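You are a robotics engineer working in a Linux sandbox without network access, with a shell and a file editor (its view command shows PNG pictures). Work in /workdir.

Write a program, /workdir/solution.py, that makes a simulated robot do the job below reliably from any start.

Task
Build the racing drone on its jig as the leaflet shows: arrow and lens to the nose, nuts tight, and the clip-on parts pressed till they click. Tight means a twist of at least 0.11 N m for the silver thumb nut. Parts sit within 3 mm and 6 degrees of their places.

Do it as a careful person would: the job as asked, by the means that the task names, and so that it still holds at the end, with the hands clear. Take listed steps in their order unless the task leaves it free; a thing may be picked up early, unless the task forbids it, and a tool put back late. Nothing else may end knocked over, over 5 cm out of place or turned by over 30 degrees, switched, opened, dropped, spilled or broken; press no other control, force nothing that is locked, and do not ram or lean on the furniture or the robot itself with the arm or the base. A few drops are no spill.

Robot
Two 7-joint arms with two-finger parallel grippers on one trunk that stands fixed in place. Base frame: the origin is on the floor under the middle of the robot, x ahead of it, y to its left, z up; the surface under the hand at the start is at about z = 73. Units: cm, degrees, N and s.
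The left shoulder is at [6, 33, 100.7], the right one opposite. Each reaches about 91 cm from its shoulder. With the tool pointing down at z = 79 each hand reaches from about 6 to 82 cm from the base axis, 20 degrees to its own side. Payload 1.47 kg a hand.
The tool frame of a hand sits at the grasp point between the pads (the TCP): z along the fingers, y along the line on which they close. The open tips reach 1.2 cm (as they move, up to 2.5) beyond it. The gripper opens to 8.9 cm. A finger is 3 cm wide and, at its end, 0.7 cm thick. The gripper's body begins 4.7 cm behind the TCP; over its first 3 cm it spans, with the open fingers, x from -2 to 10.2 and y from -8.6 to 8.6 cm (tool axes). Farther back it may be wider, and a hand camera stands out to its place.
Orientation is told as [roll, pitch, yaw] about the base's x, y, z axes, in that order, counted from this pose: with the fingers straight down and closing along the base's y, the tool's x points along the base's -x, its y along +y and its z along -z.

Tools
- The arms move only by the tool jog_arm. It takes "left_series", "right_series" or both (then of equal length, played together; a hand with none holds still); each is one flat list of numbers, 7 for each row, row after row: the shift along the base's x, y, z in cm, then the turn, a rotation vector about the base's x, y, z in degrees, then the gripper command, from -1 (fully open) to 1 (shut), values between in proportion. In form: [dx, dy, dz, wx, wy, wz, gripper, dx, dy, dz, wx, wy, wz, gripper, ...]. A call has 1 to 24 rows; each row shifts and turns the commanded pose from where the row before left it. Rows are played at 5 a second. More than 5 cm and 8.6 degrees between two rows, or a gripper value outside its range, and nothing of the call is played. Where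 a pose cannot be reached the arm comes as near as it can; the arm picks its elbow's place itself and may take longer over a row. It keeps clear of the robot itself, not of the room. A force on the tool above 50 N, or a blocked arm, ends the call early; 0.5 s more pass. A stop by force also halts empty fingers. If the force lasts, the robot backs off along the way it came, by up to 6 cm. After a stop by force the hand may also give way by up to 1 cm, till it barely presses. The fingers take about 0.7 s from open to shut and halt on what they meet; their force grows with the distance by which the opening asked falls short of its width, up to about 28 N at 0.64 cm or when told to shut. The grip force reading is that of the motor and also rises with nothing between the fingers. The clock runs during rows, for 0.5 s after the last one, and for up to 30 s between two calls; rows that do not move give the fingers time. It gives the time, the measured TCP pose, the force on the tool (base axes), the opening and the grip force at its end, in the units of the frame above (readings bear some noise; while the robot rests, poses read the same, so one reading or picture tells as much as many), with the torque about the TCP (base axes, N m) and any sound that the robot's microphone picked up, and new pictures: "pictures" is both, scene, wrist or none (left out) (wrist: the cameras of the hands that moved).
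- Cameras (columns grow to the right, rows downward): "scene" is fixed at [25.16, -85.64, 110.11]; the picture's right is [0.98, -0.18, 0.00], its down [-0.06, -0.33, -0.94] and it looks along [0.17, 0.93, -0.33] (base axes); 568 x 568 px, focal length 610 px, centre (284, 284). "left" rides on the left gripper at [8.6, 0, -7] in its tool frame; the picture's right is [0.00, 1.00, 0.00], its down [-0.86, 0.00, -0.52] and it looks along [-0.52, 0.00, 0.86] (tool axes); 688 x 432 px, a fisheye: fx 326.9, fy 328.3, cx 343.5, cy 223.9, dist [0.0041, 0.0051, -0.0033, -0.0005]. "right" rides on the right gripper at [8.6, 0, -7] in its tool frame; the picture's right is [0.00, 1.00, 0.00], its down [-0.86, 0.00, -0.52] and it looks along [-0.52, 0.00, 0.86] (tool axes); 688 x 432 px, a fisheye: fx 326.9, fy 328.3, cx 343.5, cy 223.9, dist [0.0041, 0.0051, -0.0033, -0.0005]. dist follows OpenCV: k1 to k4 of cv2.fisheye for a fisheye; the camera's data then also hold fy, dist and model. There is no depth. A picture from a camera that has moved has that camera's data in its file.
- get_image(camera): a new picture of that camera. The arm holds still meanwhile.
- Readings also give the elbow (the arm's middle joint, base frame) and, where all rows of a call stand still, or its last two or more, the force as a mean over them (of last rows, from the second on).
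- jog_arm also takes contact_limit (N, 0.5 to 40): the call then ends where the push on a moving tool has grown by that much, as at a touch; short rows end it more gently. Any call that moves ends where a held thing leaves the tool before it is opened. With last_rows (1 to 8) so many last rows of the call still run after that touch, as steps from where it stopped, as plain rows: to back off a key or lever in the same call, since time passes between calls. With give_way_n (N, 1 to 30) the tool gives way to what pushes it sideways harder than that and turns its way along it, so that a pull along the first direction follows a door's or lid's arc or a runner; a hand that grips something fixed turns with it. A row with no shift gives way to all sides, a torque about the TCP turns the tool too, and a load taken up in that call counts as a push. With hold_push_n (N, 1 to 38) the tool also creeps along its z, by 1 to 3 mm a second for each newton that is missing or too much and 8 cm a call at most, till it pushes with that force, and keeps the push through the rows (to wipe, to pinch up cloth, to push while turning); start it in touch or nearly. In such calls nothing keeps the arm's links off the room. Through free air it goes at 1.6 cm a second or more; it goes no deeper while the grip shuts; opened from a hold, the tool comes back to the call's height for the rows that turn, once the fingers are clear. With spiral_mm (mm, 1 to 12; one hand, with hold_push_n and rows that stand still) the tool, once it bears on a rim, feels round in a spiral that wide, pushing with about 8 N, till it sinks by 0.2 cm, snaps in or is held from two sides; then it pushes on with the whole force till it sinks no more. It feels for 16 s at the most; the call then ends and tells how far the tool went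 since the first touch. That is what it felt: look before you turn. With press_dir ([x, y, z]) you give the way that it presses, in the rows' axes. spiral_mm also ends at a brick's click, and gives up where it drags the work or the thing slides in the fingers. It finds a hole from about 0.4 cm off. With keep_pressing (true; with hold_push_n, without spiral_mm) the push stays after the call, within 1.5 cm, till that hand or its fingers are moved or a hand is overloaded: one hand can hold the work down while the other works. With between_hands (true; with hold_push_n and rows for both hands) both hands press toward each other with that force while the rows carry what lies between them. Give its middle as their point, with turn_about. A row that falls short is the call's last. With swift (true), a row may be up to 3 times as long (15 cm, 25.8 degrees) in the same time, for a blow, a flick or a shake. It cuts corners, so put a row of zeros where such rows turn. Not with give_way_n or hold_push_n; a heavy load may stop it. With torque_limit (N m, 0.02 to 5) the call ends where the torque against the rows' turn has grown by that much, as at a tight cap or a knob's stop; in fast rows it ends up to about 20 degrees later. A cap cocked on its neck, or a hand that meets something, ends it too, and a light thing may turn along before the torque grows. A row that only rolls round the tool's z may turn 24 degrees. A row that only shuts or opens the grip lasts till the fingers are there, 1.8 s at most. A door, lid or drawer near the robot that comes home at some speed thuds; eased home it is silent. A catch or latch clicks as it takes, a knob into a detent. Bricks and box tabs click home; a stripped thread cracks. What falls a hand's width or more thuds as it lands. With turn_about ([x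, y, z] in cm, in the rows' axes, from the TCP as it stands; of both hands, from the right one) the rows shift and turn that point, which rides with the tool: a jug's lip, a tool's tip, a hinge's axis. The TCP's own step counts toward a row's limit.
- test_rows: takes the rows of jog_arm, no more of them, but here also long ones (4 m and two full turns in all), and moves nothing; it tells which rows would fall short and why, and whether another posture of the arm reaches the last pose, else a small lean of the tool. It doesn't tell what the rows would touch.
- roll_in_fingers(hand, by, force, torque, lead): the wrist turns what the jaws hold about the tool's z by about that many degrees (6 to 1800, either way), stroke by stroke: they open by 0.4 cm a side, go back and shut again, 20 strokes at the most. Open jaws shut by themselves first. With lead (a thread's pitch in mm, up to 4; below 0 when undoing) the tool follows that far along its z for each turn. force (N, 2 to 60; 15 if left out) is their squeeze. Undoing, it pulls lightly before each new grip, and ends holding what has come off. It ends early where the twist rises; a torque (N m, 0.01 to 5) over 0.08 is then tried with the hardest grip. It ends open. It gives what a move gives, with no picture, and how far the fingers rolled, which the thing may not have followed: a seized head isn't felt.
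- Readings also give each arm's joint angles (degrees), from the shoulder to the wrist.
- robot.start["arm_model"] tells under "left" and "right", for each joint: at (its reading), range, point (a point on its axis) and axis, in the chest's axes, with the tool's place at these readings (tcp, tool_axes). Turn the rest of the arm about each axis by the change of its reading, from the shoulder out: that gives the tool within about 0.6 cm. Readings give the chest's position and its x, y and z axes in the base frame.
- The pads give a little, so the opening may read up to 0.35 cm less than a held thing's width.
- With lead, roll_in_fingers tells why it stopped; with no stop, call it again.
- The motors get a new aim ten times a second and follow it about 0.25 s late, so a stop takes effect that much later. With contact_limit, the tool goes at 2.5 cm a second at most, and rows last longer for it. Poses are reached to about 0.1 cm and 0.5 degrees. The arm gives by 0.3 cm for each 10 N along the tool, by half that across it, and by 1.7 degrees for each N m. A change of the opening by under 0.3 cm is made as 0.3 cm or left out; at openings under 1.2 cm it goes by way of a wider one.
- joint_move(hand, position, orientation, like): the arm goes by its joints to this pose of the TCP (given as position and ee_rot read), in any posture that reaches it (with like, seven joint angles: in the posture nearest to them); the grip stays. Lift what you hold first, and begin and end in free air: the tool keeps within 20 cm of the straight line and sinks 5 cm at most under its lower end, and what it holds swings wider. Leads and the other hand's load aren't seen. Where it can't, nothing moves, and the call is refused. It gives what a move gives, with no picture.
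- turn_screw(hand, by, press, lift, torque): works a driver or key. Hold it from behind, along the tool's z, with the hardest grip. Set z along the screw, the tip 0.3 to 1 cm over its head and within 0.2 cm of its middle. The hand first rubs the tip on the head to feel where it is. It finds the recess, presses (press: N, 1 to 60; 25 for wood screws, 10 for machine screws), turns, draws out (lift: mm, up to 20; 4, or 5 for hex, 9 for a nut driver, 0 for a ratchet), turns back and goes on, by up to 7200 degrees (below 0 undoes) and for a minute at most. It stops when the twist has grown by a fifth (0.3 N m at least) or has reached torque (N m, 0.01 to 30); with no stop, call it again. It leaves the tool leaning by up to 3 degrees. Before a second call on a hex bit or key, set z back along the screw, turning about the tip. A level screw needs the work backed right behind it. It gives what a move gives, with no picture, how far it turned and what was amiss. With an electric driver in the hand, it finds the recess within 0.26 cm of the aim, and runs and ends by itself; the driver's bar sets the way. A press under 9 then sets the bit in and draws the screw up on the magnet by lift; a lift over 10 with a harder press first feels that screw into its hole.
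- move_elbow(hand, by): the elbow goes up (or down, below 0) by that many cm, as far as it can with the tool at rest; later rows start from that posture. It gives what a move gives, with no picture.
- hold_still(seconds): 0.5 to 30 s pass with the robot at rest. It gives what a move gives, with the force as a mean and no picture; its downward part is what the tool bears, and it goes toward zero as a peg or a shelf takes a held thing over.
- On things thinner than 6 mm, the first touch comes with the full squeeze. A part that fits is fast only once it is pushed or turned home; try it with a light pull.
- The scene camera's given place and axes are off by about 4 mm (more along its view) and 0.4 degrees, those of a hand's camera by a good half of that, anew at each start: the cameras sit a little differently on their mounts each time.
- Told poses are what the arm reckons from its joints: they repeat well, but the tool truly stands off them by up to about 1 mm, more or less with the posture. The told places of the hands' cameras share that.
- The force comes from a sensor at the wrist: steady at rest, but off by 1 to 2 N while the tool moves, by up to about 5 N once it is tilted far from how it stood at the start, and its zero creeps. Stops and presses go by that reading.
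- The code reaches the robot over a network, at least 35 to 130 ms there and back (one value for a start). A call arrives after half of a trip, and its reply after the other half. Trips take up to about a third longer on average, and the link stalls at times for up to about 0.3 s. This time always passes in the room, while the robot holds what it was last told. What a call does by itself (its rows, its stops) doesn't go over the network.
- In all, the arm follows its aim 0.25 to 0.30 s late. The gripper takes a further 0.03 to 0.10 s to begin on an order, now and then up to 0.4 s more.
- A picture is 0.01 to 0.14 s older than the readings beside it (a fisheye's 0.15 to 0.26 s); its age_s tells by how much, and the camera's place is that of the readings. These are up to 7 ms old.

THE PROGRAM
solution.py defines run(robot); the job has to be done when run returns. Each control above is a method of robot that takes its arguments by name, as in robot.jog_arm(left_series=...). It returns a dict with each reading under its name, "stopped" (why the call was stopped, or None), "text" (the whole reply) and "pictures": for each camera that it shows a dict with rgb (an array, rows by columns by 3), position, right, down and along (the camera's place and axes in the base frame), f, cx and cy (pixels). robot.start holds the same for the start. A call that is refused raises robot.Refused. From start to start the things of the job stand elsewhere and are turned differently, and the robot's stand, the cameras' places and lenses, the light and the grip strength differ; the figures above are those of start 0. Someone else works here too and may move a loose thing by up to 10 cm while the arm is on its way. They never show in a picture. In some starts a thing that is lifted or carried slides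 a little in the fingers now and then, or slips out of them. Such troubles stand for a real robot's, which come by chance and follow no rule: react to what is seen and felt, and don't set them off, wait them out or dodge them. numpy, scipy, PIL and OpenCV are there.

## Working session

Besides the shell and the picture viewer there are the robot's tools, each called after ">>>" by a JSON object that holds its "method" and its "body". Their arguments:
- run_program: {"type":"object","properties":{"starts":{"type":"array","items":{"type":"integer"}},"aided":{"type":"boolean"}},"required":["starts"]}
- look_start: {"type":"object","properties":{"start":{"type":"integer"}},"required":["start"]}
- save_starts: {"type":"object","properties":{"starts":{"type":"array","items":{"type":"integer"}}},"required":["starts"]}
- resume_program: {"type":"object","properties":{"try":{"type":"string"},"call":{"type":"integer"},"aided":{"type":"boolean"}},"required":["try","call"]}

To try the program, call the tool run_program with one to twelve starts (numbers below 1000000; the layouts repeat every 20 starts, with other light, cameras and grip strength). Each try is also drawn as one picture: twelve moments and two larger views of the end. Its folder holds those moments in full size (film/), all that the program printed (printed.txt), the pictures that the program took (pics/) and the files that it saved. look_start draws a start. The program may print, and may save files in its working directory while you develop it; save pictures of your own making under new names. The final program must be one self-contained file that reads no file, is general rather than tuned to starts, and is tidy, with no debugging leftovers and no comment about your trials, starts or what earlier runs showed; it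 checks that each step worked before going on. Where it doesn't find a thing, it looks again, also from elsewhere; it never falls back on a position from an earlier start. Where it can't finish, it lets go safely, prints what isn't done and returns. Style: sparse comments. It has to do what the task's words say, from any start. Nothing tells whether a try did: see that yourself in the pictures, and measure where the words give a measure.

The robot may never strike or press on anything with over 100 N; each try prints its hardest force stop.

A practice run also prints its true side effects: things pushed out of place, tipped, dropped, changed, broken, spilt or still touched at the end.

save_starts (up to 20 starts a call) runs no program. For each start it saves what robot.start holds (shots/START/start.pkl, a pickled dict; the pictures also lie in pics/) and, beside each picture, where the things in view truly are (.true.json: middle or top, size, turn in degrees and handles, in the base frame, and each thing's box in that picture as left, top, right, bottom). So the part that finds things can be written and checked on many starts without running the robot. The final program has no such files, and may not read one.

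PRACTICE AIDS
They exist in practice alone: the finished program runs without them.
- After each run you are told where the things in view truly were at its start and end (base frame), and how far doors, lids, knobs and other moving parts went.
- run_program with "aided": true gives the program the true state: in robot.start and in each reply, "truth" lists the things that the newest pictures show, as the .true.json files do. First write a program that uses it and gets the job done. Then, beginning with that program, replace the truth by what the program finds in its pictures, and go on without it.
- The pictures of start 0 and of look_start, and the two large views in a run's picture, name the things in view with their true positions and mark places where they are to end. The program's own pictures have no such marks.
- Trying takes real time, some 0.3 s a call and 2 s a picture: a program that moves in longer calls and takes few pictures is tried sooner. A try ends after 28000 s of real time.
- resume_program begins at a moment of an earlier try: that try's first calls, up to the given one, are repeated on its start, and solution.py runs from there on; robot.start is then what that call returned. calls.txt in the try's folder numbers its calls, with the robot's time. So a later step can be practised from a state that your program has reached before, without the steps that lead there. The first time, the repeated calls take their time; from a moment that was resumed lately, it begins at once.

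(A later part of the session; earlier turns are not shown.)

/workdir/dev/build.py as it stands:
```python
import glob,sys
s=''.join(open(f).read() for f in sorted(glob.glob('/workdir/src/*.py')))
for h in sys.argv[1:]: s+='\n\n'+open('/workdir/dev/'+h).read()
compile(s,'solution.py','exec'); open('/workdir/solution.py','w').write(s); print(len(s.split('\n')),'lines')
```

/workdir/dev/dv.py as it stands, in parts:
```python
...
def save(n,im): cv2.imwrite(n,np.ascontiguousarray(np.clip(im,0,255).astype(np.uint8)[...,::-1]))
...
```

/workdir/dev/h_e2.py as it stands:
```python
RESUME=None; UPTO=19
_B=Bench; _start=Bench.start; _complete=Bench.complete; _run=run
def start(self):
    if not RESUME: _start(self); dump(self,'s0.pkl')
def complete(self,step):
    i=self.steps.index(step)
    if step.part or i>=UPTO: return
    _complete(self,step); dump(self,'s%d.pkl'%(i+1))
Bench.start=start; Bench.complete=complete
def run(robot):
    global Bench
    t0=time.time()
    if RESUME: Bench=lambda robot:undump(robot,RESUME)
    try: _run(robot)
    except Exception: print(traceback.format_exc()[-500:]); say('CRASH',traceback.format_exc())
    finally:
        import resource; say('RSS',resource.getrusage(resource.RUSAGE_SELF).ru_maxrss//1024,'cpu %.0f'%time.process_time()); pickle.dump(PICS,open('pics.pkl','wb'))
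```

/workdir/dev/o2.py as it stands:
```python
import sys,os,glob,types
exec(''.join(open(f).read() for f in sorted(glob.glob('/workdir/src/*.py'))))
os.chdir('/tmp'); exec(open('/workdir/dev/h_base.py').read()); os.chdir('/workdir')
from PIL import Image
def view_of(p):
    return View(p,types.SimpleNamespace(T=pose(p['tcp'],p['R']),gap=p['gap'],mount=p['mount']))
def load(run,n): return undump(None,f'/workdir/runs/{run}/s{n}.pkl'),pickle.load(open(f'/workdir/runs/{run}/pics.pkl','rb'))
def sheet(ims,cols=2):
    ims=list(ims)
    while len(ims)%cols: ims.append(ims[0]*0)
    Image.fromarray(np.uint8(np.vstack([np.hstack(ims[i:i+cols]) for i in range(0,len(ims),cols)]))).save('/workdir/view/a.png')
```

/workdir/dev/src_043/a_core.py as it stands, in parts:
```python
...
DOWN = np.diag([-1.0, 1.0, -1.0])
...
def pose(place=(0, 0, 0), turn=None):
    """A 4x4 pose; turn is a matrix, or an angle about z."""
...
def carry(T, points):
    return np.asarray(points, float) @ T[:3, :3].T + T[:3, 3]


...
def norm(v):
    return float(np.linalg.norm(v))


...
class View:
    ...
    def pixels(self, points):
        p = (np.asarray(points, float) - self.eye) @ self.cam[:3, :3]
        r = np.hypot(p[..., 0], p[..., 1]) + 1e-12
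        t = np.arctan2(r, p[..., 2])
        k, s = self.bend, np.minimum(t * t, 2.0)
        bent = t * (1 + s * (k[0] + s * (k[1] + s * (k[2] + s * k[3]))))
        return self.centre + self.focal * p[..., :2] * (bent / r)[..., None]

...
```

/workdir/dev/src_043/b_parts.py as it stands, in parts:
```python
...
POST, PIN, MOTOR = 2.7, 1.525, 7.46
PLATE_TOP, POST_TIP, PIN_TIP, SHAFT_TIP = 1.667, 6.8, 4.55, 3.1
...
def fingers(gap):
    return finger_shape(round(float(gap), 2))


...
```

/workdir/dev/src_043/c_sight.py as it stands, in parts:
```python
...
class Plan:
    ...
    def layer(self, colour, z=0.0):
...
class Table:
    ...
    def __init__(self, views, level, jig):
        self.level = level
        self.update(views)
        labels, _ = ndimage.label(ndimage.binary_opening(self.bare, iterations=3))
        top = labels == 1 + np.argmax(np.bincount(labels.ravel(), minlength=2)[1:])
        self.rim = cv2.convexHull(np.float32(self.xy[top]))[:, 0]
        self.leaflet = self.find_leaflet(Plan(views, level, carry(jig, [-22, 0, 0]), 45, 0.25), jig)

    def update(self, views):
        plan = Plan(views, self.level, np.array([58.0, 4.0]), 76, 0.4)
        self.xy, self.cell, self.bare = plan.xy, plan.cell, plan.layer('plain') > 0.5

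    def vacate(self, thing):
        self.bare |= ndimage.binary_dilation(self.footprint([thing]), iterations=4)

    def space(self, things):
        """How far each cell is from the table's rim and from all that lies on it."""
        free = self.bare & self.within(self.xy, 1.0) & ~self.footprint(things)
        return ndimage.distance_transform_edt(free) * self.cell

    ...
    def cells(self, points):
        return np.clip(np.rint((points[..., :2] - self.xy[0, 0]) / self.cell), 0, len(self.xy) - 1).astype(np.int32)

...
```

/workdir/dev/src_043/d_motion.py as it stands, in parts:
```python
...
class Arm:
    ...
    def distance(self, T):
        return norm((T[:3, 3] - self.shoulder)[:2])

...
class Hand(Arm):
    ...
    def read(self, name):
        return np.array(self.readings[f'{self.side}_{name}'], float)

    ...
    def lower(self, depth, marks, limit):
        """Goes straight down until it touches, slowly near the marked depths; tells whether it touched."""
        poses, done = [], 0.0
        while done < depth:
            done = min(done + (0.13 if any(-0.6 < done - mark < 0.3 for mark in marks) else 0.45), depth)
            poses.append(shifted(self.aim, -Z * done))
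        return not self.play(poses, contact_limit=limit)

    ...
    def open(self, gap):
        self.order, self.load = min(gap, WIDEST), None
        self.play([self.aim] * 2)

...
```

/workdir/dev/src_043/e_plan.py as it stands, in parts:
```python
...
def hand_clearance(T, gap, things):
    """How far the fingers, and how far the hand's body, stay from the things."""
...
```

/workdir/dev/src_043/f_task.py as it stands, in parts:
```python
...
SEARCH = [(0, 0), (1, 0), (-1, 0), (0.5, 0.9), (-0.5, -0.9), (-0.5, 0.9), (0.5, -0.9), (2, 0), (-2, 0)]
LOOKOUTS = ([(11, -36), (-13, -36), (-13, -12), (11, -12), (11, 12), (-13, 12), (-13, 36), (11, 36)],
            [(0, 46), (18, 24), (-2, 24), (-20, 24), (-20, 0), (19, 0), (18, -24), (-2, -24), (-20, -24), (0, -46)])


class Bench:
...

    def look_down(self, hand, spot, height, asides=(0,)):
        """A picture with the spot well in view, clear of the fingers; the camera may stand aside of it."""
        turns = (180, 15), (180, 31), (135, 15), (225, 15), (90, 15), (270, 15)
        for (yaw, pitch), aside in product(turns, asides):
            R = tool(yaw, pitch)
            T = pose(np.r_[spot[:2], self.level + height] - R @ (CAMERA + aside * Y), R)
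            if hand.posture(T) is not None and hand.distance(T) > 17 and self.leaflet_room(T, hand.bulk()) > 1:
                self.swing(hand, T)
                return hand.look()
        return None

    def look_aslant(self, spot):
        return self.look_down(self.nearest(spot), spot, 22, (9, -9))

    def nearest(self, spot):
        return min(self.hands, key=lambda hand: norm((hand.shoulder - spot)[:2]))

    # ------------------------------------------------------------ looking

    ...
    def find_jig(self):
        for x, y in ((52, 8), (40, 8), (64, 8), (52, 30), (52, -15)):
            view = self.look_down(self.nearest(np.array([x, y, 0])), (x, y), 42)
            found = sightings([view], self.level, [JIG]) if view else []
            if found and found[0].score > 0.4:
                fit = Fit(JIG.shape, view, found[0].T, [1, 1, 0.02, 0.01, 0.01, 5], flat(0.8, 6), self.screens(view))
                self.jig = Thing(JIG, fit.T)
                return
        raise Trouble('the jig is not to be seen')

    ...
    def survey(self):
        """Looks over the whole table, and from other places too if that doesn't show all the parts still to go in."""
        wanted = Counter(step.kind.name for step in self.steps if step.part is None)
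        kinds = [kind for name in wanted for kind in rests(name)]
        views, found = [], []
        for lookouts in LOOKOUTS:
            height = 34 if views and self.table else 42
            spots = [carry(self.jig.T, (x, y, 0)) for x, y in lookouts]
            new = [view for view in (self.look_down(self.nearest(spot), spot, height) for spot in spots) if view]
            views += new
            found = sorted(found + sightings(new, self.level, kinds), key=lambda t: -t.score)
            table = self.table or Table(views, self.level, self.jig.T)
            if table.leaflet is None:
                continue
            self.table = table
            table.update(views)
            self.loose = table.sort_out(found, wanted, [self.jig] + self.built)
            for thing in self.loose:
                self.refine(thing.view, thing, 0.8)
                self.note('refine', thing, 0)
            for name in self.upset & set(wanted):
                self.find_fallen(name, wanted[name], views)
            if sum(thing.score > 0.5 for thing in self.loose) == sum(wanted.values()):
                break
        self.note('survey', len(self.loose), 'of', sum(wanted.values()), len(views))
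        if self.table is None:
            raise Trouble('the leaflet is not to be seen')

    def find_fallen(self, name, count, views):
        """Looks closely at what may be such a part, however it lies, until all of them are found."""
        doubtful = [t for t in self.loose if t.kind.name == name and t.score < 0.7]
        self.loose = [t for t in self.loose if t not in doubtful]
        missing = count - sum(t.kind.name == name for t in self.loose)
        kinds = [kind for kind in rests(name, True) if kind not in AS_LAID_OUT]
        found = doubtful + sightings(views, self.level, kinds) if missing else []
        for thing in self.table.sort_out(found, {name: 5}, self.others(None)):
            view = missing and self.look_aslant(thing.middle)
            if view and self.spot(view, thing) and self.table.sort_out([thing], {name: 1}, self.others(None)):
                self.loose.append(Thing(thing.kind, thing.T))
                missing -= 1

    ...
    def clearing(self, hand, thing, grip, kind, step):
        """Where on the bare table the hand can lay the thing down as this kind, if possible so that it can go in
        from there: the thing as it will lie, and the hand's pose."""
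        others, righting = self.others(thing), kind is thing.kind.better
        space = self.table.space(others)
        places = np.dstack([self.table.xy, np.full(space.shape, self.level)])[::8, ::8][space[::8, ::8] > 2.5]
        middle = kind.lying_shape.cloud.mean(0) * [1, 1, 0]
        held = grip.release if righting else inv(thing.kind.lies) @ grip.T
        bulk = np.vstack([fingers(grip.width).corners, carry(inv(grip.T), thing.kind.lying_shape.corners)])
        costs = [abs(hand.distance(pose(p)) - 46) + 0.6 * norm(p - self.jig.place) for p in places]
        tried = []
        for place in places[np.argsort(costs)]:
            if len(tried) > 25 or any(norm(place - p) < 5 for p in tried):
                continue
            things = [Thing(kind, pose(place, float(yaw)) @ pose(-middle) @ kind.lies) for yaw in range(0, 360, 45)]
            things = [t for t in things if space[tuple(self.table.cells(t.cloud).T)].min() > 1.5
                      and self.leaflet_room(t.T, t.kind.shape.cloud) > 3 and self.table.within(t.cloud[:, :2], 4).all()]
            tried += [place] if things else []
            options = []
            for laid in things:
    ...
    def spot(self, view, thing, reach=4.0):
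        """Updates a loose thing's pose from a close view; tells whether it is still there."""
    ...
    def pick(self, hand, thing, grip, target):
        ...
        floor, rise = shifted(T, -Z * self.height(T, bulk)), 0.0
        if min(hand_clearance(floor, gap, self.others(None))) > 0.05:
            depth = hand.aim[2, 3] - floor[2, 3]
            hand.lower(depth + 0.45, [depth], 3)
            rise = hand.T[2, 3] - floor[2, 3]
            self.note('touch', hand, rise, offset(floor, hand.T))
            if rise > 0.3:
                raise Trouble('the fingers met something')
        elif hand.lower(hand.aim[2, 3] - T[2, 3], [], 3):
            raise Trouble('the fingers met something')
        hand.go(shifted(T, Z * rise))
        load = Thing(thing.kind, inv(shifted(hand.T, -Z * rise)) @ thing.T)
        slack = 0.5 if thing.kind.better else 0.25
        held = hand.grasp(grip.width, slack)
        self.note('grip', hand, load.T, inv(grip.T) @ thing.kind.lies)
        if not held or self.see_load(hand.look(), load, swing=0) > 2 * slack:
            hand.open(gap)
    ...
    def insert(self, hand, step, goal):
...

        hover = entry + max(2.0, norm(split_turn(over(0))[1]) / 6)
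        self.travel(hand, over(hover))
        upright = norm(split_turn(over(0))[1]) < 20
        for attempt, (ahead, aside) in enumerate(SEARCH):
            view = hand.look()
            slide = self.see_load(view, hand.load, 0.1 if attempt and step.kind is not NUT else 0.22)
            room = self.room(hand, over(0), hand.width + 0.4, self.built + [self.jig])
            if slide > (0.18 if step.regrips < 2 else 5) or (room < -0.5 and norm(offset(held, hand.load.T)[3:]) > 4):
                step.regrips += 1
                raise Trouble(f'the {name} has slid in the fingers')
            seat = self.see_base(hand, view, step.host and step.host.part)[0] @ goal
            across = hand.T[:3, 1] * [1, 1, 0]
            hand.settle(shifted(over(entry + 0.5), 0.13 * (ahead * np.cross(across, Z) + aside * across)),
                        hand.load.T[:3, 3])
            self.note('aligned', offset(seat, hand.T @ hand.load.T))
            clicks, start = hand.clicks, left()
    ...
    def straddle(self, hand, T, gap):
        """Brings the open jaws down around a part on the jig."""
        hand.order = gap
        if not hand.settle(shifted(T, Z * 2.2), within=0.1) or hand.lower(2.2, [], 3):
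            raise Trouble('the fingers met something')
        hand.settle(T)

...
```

```bash
cd /workdir && python - <<'E'
import json
for c in ('scene','left'):
    d=json.load(open(f'shots/115/pics/000_{c}.true.json'))
    for t in (d if isinstance(d,list) else d.get('things',d)):
        if 'batt' in str(t).lower(): print(t)
E
sed -n 109,118p src/b_parts.py
cat > /tmp/v.py <<'E'
exec(open('/workdir/dev/o2.py').read())
b,P=load('043_start115',14)
ims=[]
for i in (85,113):
    ims.append(cv2.resize(P[i]['rgb'][120:400,200:490],None,fx=2,fy=2))
sheet(ims)
E
python /tmp/v.py
```

```text
{'name': 'yellow clip-in battery', 'centre': [70.9, 21.0, 74.6], 'size': [2.9, 7.4, 3.2], 'yaw': 94.0, 'tilt': 0, 'foot_top_z': [73.0, 76.2], 'box': [183, 274, 224, 300]}
{'name': 'yellow clip-in battery', 'centre': [70.9, 21.0, 74.6], 'size': [2.9, 7.4, 3.2], 'yaw': 94.0, 'tilt': 0, 'foot_top_z': [73.0, 76.2], 'box': [318, 292, 341, 337]}
def battery_shape():
    outline = rounded(rectangle(-3.665, 3.665, -1.415, 1.415), 0.22)
    s = Shape(0.16).prism(outline, 0.02, 3.0, 'yellow', 'tc', False).prism(outline, 0.02, 3.0, 'any', 'b', False)
    s.prism(rounded(rectangle(-3.7, 3.7, -1.45, 1.45), 0.24), 0.2, 2.8, 'yellow', 'v')
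    return s.block(rectangle(-3.55, 3.55, -1.3, 1.3), 0, 3.0)


def propeller_shape(colour):
    s = Shape().prism(circle(0.69), 0, 1.1, colour, 'bv').prism(circle(0.665), 1.1, 1.38, 'any', 'tv')
    s.mark(circle(0.455), 1.6, 'any').block(circle(0.5, sides=8), 1.38, 1.6)
```

View /workdir/view/a.png

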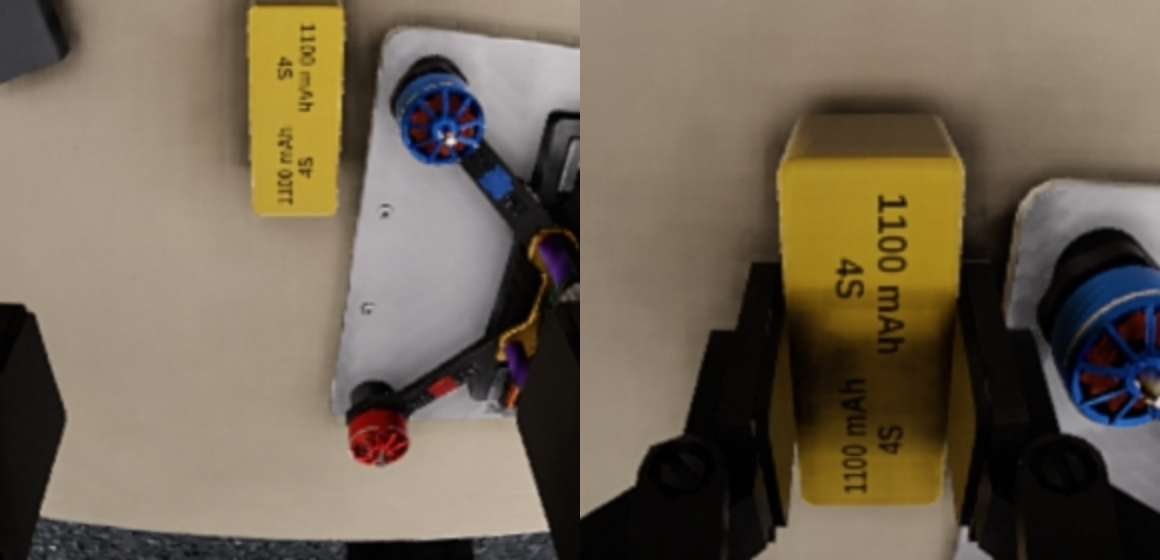

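```bash
cd /workdir && cat > /tmp/v.py <<'E'
exec(open('/workdir/dev/o2.py').read())
b,P=load('043_start115',14)
print(PLATE_TOP,SHAFT_TIP,b.jig.place)
def TT(p,e): return pose(p,Rotation.from_euler('xyz',e,degrees=True).as_matrix()@DOWN)
for p,e in (([70.89,21.01,78.54],[0.1,-.1,-176]),([70.82,21.04,76.99],[0,0,-175.9]),([70.55,20.89,78.52],[.2,9.9,-175.8]),([70.47,20.99,77.16],[0,10,-176.9])):
    T=TT(p,e)
    print([(t.kind.name,np.round(hand_clearance(T,3.89,[t]),2)) for t in b.loose+b.built+[b.jig] if min(hand_clearance(T,3.89,[t]))<1.5])
print([ (t.kind.name,carry(t.T,[MOTOR,0,SHAFT_TIP])) for t in b.built[:4]])
E
python /tmp/v.py; grep -n -A22 "^def fingers\|^def tip_reach" src/b_parts.py | head -50
```

```text
1.667 3.1 [63.56  8.02 73.01]
[('battery', array([0.45, 7.21])), ('blue arm', array([0.63, 5.43])), ('jig', array([1.44, 3.45]))]
[('battery', array([0.47, 5.68])), ('blue arm', array([0.35, 3.88])), ('jig', array([1.17, 3.17]))]
[('battery', array([0.33, 6.46])), ('blue arm', array([0.62, 4.71])), ('jig', array([1.4 , 2.77]))]
[('battery', array([0.42, 5.16])), ('blue arm', array([0.51, 4.15])), ('jig', array([1.11, 2.81]))]
[('blue arm', array([55.59,  0.04, 77.81])), ('red arm', array([71.54,  0.05, 77.81])), ('blue arm', array([71.53, 16.  , 77.81])), ('red arm', array([55.58, 15.99, 77.81]))]
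259:def fingers(gap):
260-    return finger_shape(round(float(gap), 2))
261-
262-
263-BODY = Shape().block(rectangle(-3.8, 3.8, -6.5, 6.5), -18, -4.7).block(rectangle(-7, 0, -3.5, 3.5), -16, -8)
264-BODY.block(rectangle(0, 10.6, -1.8, 1.8), -15, -5.2).block(circle(6, sides=8), -34, -15)
```

```bash
cd /workdir && sed -n 244,264p src/b_parts.py; grep -n -A26 "def finger_shape" src/*.py | cut -c1-170; cat > /tmp/v.py <<'E'
exec(open('/workdir/dev/o2.py').read())
b,P=load('043_start115',14)
v=view_of(P[113]); im=P[113]['rgb'].copy()
im=cv2.resize(im,None,fx=2,fy=2)
for _,_,c in fingers(v.gap).solids:
    hull=cv2.convexHull(np.int32(2*v.pixels(carry(v.tcp,c))))
    cv2.polylines(im,[hull],True,(0,255,0),1)
Image.fromarray(im[250:864,300:1100]).save('/workdir/view/a.png')
E
python /tmp/v.py
```

```text
@lru_cache(maxsize=None)
def finger_shape(gap):
    """Both fingers with their links, in the tool's frame."""
    s = Shape()
    for side in (1, -1):
        finger = pose((0, side * gap / 2, tip_reach(gap) + 0.05), np.array([side * X, -Z, side * Y]).T)
        s.prism(rounded(rectangle(-1.52, 1.52, 0.16, 3.8), 0.3), 0, 0.21, 'dark', frame=finger)
        s.prism(rounded(rectangle(-1.57, 1.57, 0, 4.0), 0.45), 0.21, 0.68, 'dark', solid=False, frame=finger)
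        s.block(rectangle(-1.55, 1.55, 0, 4.0), 0.21, 0.68, finger)
        s.block(rectangle(-1.15, 1.15, 1.3, 4.5), 0.6, 1.25, finger)
        s.block(rectangle(-1.9, 1.9, 3.6, 8), 0.1, 3.5, finger)
    return s


def fingers(gap):
    return finger_shape(round(float(gap), 2))


BODY = Shape().block(rectangle(-3.8, 3.8, -6.5, 6.5), -18, -4.7).block(rectangle(-7, 0, -3.5, 3.5), -16, -8)
BODY.block(rectangle(0, 10.6, -1.8, 1.8), -15, -5.2).block(circle(6, sides=8), -34, -15)
src/b_parts.py:246:def finger_shape(gap):
src/b_parts.py-247-    """Both fingers with their links, in the tool's frame."""
src/b_parts.py-248-    s = Shape()
src/b_parts.py-249-    for side in (1, -1):
src/b_parts.py-250-        finger = pose((0, side * gap / 2, tip_reach(gap) + 0.05), np.array([side * X, -Z, side * Y]).T)
src/b_parts.py-251-        s.prism(rounded(rectangle(-1.52, 1.52, 0.16, 3.8), 0.3), 0, 0.21, 'dark', frame=finger)
src/b_parts.py-252-        s.prism(rounded(rectangle(-1.57, 1.57, 0, 4.0), 0.45), 0.21, 0.68, 'dark', solid=False, frame=finger)
src/b_parts.py-253-        s.block(rectangle(-1.55, 1.55, 0, 4.0), 0.21, 0.68, finger)
src/b_parts.py-254-        s.block(rectangle(-1.15, 1.15, 1.3, 4.5), 0.6, 1.25, finger)
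src/b_parts.py-255-        s.block(rectangle(-1.9, 1.9, 3.6, 8), 0.1, 3.5, finger)
src/b_parts.py-256-    return s
src/b_parts.py-257-
src/b_parts.py-258-
src/b_parts.py-259-def fingers(gap):
src/b_parts.py-260-    return finger_shape(round(float(gap), 2))
src/b_parts.py-261-
src/b_parts.py-262-
src/b_parts.py-263-BODY = Shape().block(rectangle(-3.8, 3.8, -6.5, 6.5), -18, -4.7).block(rectangle(-7, 0, -3.5, 3.5), -16, -8)
src/b_parts.py-264-BODY.block(rectangle(0, 10.6, -1.8, 1.8), -15, -5.2).block(circle(6, sides=8), -34, -15)
```

View /workdir/view/a.png

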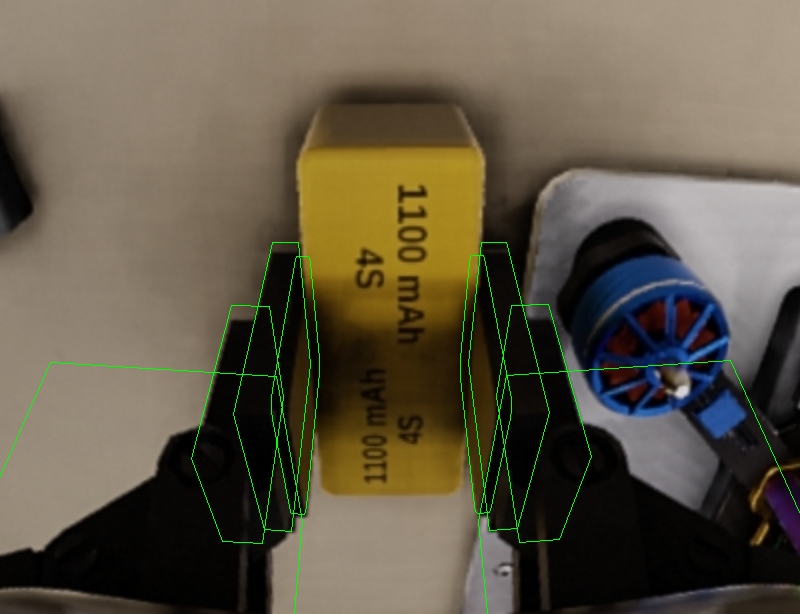

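```bash
cd /workdir && cat > /tmp/t.py <<'E'
import re,glob
for f in sorted(glob.glob('/workdir/runs/04[0-3]_*/log.txt')+glob.glob('/workdir/runs/035_*/log.txt')):
    L=[l for l in open(f).read().split('\n') if l.startswith('#')]
    for i,l in enumerate(L):
        if 'has slid' in l:
            ld=[x for x in L[max(0,i-6):i] if x.startswith('# load')][-2:]
            def sh(x):
                m=re.findall(r'sup (\S+) \[(.*?)\]',x)
                return ' / '.join('%s x%+.2f z%+.2f p%+.1f'%(s,*[float(v.split()[k]) for k in (0,2,4)]) for s,v in m)
            print(f.split('/')[-2][:3],f.split('/')[-2][9:],l[14:-23],'|',' || '.join(sh(x) for x in ld))
E
python /tmp/t.py
```

```text
035 75 deck  | 0.68/464 x-0.05 z+0.04 p-0.1 / 0.70/463 x-0.07 z+0.05 p-0.1 || 0.43/466 x+0.23 z+0.04 p+0.4 / 0.82/475 x-0.00 z+0.46 p+0.0
041 78 deck  | 0.69/469 x-0.05 z+0.04 p-0.1 / 0.69/468 x-0.07 z+0.05 p-0.1 || 0.51/473 x+0.14 z+0.02 p-0.1 / 0.78/474 x-0.02 z+0.33 p+0.1
042 97 camera pod  | 0.70/88 x+0.07 z+0.03 p-0.0 / 0.77/87 x-0.06 z+0.17 p-0.0 || 0.31/92 x+0.24 z+0.02 p+0.1 / 0.59/91 x-0.05 z+0.45 p+1.2
043 104 deck  | 0.67 x-0.06 z+0.03 p-0.1 / 0.68 x-0.07 z+0.04 p-0.2 || 0.45 x+0.25 z+0.04 p+0.7 / 0.76 x-0.01 z+0.47 p+0.5
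043 108 deck  | 0.74 x-0.03 z+0.03 p-0.1 / 0.77 x-0.03 z+0.04 p-0.2 || 0.39 x+0.21 z+0.05 p+0.3 / 0.70 x-0.01 z+0.45 p+0.1
043 108 battery  | 0.47 x-0.20 z-0.02 p-0.2 / 0.66 x-0.34 z+0.05 p+0.1 || 0.68 x+0.20 z-0.01 p+0.1 / 0.73 x+0.22 z-0.04 p+0.2
043 108 battery  | 0.51 x-0.19 z-0.02 p-0.3 / 0.66 x-0.30 z+0.04 p-0.1 || 0.75 x+0.19 z-0.02 p-0.2 / 0.76 x+0.22 z-0.06 p-0.1
043 109 battery  | 0.61 x-0.01 z-0.00 p-0.4 / 0.51 x-0.04 z-0.04 p-0.2 || 0.58 x+0.25 z+0.04 p+0.3 / 0.66 x+0.16 z+0.26 p-1.3
043 110 deck  | 0.81 x+0.01 z-0.01 p+0.1 / 0.80 x+0.01 z-0.01 p+0.2 || 0.42 x+0.23 z+0.01 p-0.7 / 0.75 x-0.00 z+0.41 p-0.7
043 111 deck  | 0.48 x+0.03 z-0.04 p-0.4 / 0.63 x-0.09 z+0.17 p-0.1 || 0.50 x+0.02 z-0.04 p+0.2 / 0.74 x-0.11 z+0.21 p+0.5
```

```bash
cd /workdir && cat > /tmp/t.py <<'E'
import re,glob,collections,numpy as np
S=collections.defaultdict(list)
def ch(x,margin=0.22):
    m=re.findall(r'sup ([\d.]+)\S* \[(.*?)\]',x)
    a=[(float(s),np.array(v.split(),float)) for s,v in m]
    return a[1][1] if a[1][0]>a[0][0]+margin else a[0][1]
mag=lambda c:np.hypot(c[0],c[2])+abs(c[4])/25
for f in sorted(glob.glob('/workdir/runs/04[0-3]_*/log.txt')+glob.glob('/workdir/runs/03[25]_*/log.txt')):
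    L=[l for l in open(f).read().split('\n') if l.startswith('#')]
    name=None
    for i,l in enumerate(L[:-2]):
        if l.startswith('# step'): name=' '.join(l.split()[2:-2]).replace('red ','').replace('blue ','')
        if l.startswith('# fetch'): name=None
        if name and l.startswith('# grip') and L[i+1].startswith('# load') and L[i+2].startswith('# load'):
            a,b=ch(L[i+1]),ch(L[i+2]); S[name].append((mag(a),mag(b),mag(a+b)))
for k,v in S.items():
    v=np.array(v); print(k.ljust(24),len(v),'pick',np.percentile(v[:,0],[50,90,100]).round(2),'hover',np.percentile(v[:,1],[50,90,100]).round(2),(v[:,1]>.18).sum(),'sum',np.percentile(v[:,2],[50,90,100]).round(2),(v[:,2]>.18).sum(),'both',(v[:,1:].min(1)>.18).sum())
E
python /tmp/t.py
```

```text
arm                      160 pick [0.05 0.11 0.2 ] hover [0.01 0.03 0.08] 0 sum [0.06 0.13 0.21] 3 both 0
clamp plate              40 pick [0.06 0.1  0.13] hover [0.03 0.07 0.09] 0 sum [0.09 0.14 0.16] 0 both 0
speed board              36 pick [0.05 0.12 0.19] hover [0.03 0.05 0.07] 0 sum [0.06 0.14 0.2 ] 1 both 0
flight board             36 pick [0.07 0.1  0.23] hover [0.02 0.05 0.15] 0 sum [0.08 0.11 0.25] 2 both 0
antenna                  38 pick [0.03 0.07 0.14] hover [0.02 0.04 0.11] 0 sum [0.03 0.08 0.19] 1 both 0
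camera pod               37 pick [0.06 0.1  0.3 ] hover [0.02 0.04 0.5 ] 1 sum [0.06 0.12 0.53] 3 both 1
deck                     46 pick [0.08 0.12 0.14] hover [0.02 0.07 0.49] 4 sum [0.1  0.16 0.52] 4 both 4
nut                      147 pick [0.04 0.11 0.3 ] hover [0.03 0.05 0.16] 0 sum [0.05 0.13 0.32] 5 both 0
battery                  39 pick [0.09 0.16 0.45] hover [0.04 0.14 0.28] 4 sum [0.09 0.12 0.51] 2 both 1
propeller                139 pick [0.05 0.1  0.19] hover [0.02 0.03 0.14] 0 sum [0.06 0.11 0.18] 0 both 0
```

```bash
cd /workdir && python - <<'E'
import re
p='src/f_task.py'; s=open(p).read()
def rep(a,b):
    global s
    assert s.count(a)==1,(a,s.count(a)); s=s.replace(a,b)
rep('''LOOKOUTS = ([(11, -36), (-13, -36), (-13, -12), (11, -12), (11, 12), (-13, 12), (-13, 36), (11, 36)],
            [(0, 46), (18, 24), (-2, 24), (-20, 24), (-20, 0), (19, 0), (18, -24), (-2, -24), (-20, -24), (0, -46)])
''','''# Rounds of looking: how far the hand leans outward, and where about the jig the camera goes.
LOOKOUTS = [
    (15, [(11, -36), (-13, -36), (-13, -12), (11, -12), (11, 12), (-13, 12), (-13, 36), (11, 36)]),
    (15, [(0, 46), (18, 24), (-2, 24), (-20, 24), (-20, 0), (19, 0), (18, -24), (-2, -24), (-20, -24), (0, -46)]),
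    (40, [(-18, -50), (-18, -30), (-18, 30), (-18, 50)])]
''')
rep('''    def look_down(self, hand, spot, height, asides=(0,)):
        """A picture with the spot well in view, clear of the fingers; the camera may stand aside of it."""
        turns = (180, 15), (180, 31), (135, 15), (225, 15), (90, 15), (270, 15)
''','''    def look_down(self, spot, height, lean=15, asides=(0,)):
        """A picture with the spot well in view, clear of the fingers; the camera may stand aside of it."""
        hand = min(self.hands, key=lambda hand: norm(hand.shoulder[:2] - spot[:2]))
        turns = (180, lean), (180, 31), (135, 15), (225, 15), (90, 15), (270, 15)
''')
rep('''    def look_aslant(self, spot):
        return self.look_down(self.nearest(spot), spot, 22, (9, -9))

    def nearest(self, spot):
        return min(self.hands, key=lambda hand: norm((hand.shoulder - spot)[:2]))

''','')
rep('''        for x, y in ((52, 8), (40, 8), (64, 8), (52, 30), (52, -15)):
            view = self.look_down(self.nearest(np.array([x, y, 0])), (x, y), 42)
''','''        for spot in ((52, 8), (40, 8), (64, 8), (52, 30), (52, -15)):
            view = self.look_down(spot, 42)
''')
rep('''        for lookouts in LOOKOUTS:
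            height = 34 if views and self.table else 42
            spots = [carry(self.jig.T, (x, y, 0)) for x, y in lookouts]
            new = [view for view in (self.look_down(self.nearest(spot), spot, height) for spot in spots) if view]
''','''        for lean, lookouts in LOOKOUTS:
            height = 34 if views and self.table else 42
            spots = [carry(self.jig.T, (x, y, 0)) for x, y in lookouts]
            new = [view for view in (self.look_down(spot, height, lean) for spot in spots) if view]
''')
rep("self.look_aslant(thing.middle)","self.look_down(thing.middle, 22, asides=(9, -9))")
rep('''        costs = [abs(hand.distance(pose(p)) - 46) + 0.6 * norm(p - self.jig.place) for p in places]
''','''        costs = [abs(hand.distance(pose(p)) - 46) + 0.6 * norm(p - self.jig.place)
                 - 3 * righting * min(space[tuple(self.table.cells(p))], 9) for p in places]
''')
rep("hand.lower(hand.aim[2, 3] - T[2, 3], [], 3)","hand.lower(hand.aim[2, 3] - T[2, 3], [], 5)")
rep("hand.lower(2.2, [], 3)","hand.lower(2.2, [], 5)")
rep("slide > (0.18 if","slide > (0.23 if")
open(p,'w').write(s)
p='src/c_sight.py'; s=open(p).read()
rep('''        self.level = level
        self.update(views)
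        labels, _ = ndimage.label(ndimage.binary_opening(self.bare, iterations=3))
        top = labels == 1 + np.argmax(np.bincount(labels.ravel(), minlength=2)[1:])
        self.rim = cv2.convexHull(np.float32(self.xy[top]))[:, 0]
''','''        self.level, self.rim = level, np.zeros((0, 2))
        self.update(views)
''')
rep('''plan.xy, plan.cell, plan.layer('plain') > 0.5
''','''plan.xy, plan.cell, plan.layer('plain') > 0.5
        labels, _ = ndimage.label(ndimage.binary_opening(self.bare, iterations=3))
        top = labels == 1 + np.argmax(np.bincount(labels.ravel(), minlength=2)[1:])
        self.rim = cv2.convexHull(np.float32(np.vstack([self.rim, self.xy[top]])))[:, 0]
''')
open(p,'w').write(s)
E
grep -n "nearest\|look_down" src/*.py | grep -v "nearest =\|nearest -\|or the nearest"; python dev/build.py h_base.py h_e2.py; grep -n "TROUBLE\|survey\|STATE" runs/043_start113/log.txt | tail -22 | cut -c1-120; grep -n "TROUBLE\|survey\|STATE\|fetch" runs/043_start110/log.txt | tail -22 | cut -c1-150
```

```text
src/f_task.py:77:    def look_down(self, spot, height, lean=15, asides=(0,)):
src/f_task.py:97:            view = self.look_down(spot, 42)
src/f_task.py:164:            new = [view for view in (self.look_down(spot, height, lean) for spot in spots) if view]
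src/f_task.py:192:            view = missing and self.look_down(thing.middle, 22, asides=(9, -9))
2060 lines
339:# STATE s8.pkl call 219
372:# STATE s9.pkl call 240
401:# STATE s10.pkl call 258
505:# STATE s11.pkl call 324
542:# STATE s12.pkl call 345
576:# STATE s13.pkl call 364
630:# STATE s14.pkl call 398
669:# STATE s15.pkl call 420
705:# STATE s16.pkl call 442
718:# TROUBLE the grip on the red propeller is amiss
765:# survey 2 of 3 18
798:# STATE s17.pkl call 512
832:# STATE s18.pkl call 532
833:# TROUBLE no red propeller is within reach
877:# survey 0 of 1 18
878:# TROUBLE no red propeller is within reach
920:# survey 0 of 1 18
921:# TROUBLE no red propeller is within reach
963:# survey 0 of 1 18
964:# TROUBLE no red propeller is within reach
1006:# survey 0 of 1 18
1007:# TROUBLE no red propeller is within reach
488:# STATE s9.pkl call 309
520:# TROUBLE the deck has slid in the fingers
553:# STATE s10.pkl call 350
660:# STATE s11.pkl call 419
700:# STATE s12.pkl call 441
737:# STATE s13.pkl call 462
753:# TROUBLE the nut slipped out of the fingers
785:# survey 6 of 6 8
786:# fetch nut right 0 [ 31.4  -30.86  72.93] [ 49.38 -17.6   72.93] True
791:# fetch nut left 0 [ 31.13 -30.85  72.93] [46.   11.02 72.93] True
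809:# fetch nut left 0 [46.   11.02 72.93] [46.   11.2  72.93] True
823:# TROUBLE the nut slipped out of the fingers
912:# survey 5 of 6 18
913:# TROUBLE no nut is within reach
994:# survey 5 of 6 18
995:# TROUBLE no nut is within reach
1078:# survey 5 of 6 18
1079:# TROUBLE no nut is within reach
1161:# survey 5 of 6 18
1162:# TROUBLE no nut is within reach
1250:# survey 5 of 6 18
1251:# TROUBLE no nut is within reach
```

```bash
cd /workdir && sed 's#^RESUME=None#RESUME="/workdir/runs/043_start113/s18.pkl"#' dev/h_e2.py > dev/h_r.py && python dev/build.py h_base.py h_r.py
```

```text
2060 lines
```

>>> {"method": "resume_program", "body": {"try": "043_start113", "call": 532}}

```text
start 113: the program ran to its end; ended at 1681 s after 105 calls; force stops 0; side effects: none; picture: runs/045_start113/film.png
truly, at the start (base frame, cm): red motor arm middle [30.4, 35.0, 74.5], turned 67.0 degrees; blue motor arm middle [31.6, -5.7, 74.5], turned -82.0 degrees; red motor arm middle [47.8, 31.4, 74.5], turned 74.0 degrees; blue motor arm middle [38.8, -8.0, 74.5], turned -88.0 degrees; gold clamp plate middle [59.6, 36.2, 74.3], turned -95.0 degrees; green speed board middle [28.4, 10.5, 73.4], turned -18.0 degrees; purple flight board middle [62.7, 23.7, 73.4], turned -81.0 degrees; drone top deck middle [54.5, -3.2, 74.7], turned -72.0 degrees; orange camera pod middle [37.7, 5.3, 74.3], turned 79.0 degrees; green antenna mount middle [28.6, 5.1, 73.9], turned -128.0 degrees; silver thumb nut middle [65.9, -3.7, 73.6], turned -176.0 degrees; silver thumb nut middle [44.1, -0.5, 73.6], turned 67.0 degrees; silver thumb nut middle [44.6, -6.6, 73.6], turned -128.0 degrees; silver thumb nut middle [65.5, 1.4, 73.6], turned -74.0 degrees; yellow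 clip-in battery middle [31.3, 23.9, 74.6], turned 50.0 degrees; red quick-release propeller middle [46.6, 55.6, 73.8], turned -114.0 degrees
truly, at the end (base frame, cm): red motor arm middle [43.5, 18.0, 76.2], turned 135.0 degrees; blue motor arm middle [53.3, 18.1, 76.2], turned 46.0 degrees; red motor arm middle [53.4, 8.0, 76.2], turned -45.0 degrees; blue motor arm middle [43.5, 8.1, 76.2], turned -135.0 degrees; gold clamp plate middle [48.4, 13.0, 75.4], turned -90.0 degrees; drone top deck middle [48.5, 13.0, 77.3], turned -90.0 degrees; orange camera pod middle [42.2, 13.0, 76.1], turned -90.0 degrees; green antenna mount middle [54.3, 13.0, 77.7], turned 0.0 degrees; silver thumb nut middle [45.8, 15.7, 79.3], turned 174.0 degrees; silver thumb nut middle [45.8, 10.3, 79.3], turned 35.0 degrees; silver thumb nut middle [51.2, 10.3, 79.3], turned -104.0 degrees; silver thumb nut middle [51.2, 15.7, 79.3], turned -41.0 degrees; yellow clip-in battery middle [48.5, 13.0, 80.3], turned 90.0 degrees; red quick-release propeller middle [56.2, 6.1, 77.9], turned 175.0 degrees; blue quick-release propeller middle [39.7, 4.5, 77.9], turned -95.0 degrees; red quick-release propeller middle [39.4, 20.8, 77.9], turned -95.0 degrees
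no red propeller is within reach
The drone is built.
```

```bash
cd /workdir && python dev/build.py h_base.py h_e2.py; cp -r src dev/src_046; grep "survey\|spot\|step\|fetch" runs/045_start113/log.txt | cut -c1-140
```

```text
2060 lines
# survey 1 of 1 22
# step red propeller left 20
# spot red propeller score 1.02 sup 0.77 [83.07 40.05 72.98] 45.7 red propeller:0.77/1.02 1:0.47/1.00
# step red propeller left -20
# spot red propeller score 1.02 sup 0.83 [83.06 40.04 72.98] 45.8 red propeller:0.83/1.02 1:0.38/1.00
# fetch red propeller left 32 [83.06 40.04 72.98] [52.4  30.4  72.98] False
# spot red propeller score 1.02 sup 0.76 [83.06 40.05 72.98] 45.8 red propeller:0.76/1.02 1:0.45/1.00
# step red propeller left 0
# spot red propeller score 1.01 sup 0.80 [52.35 30.51 72.98] 76.4 red propeller:0.80/1.01 1:0.42/1.00
```

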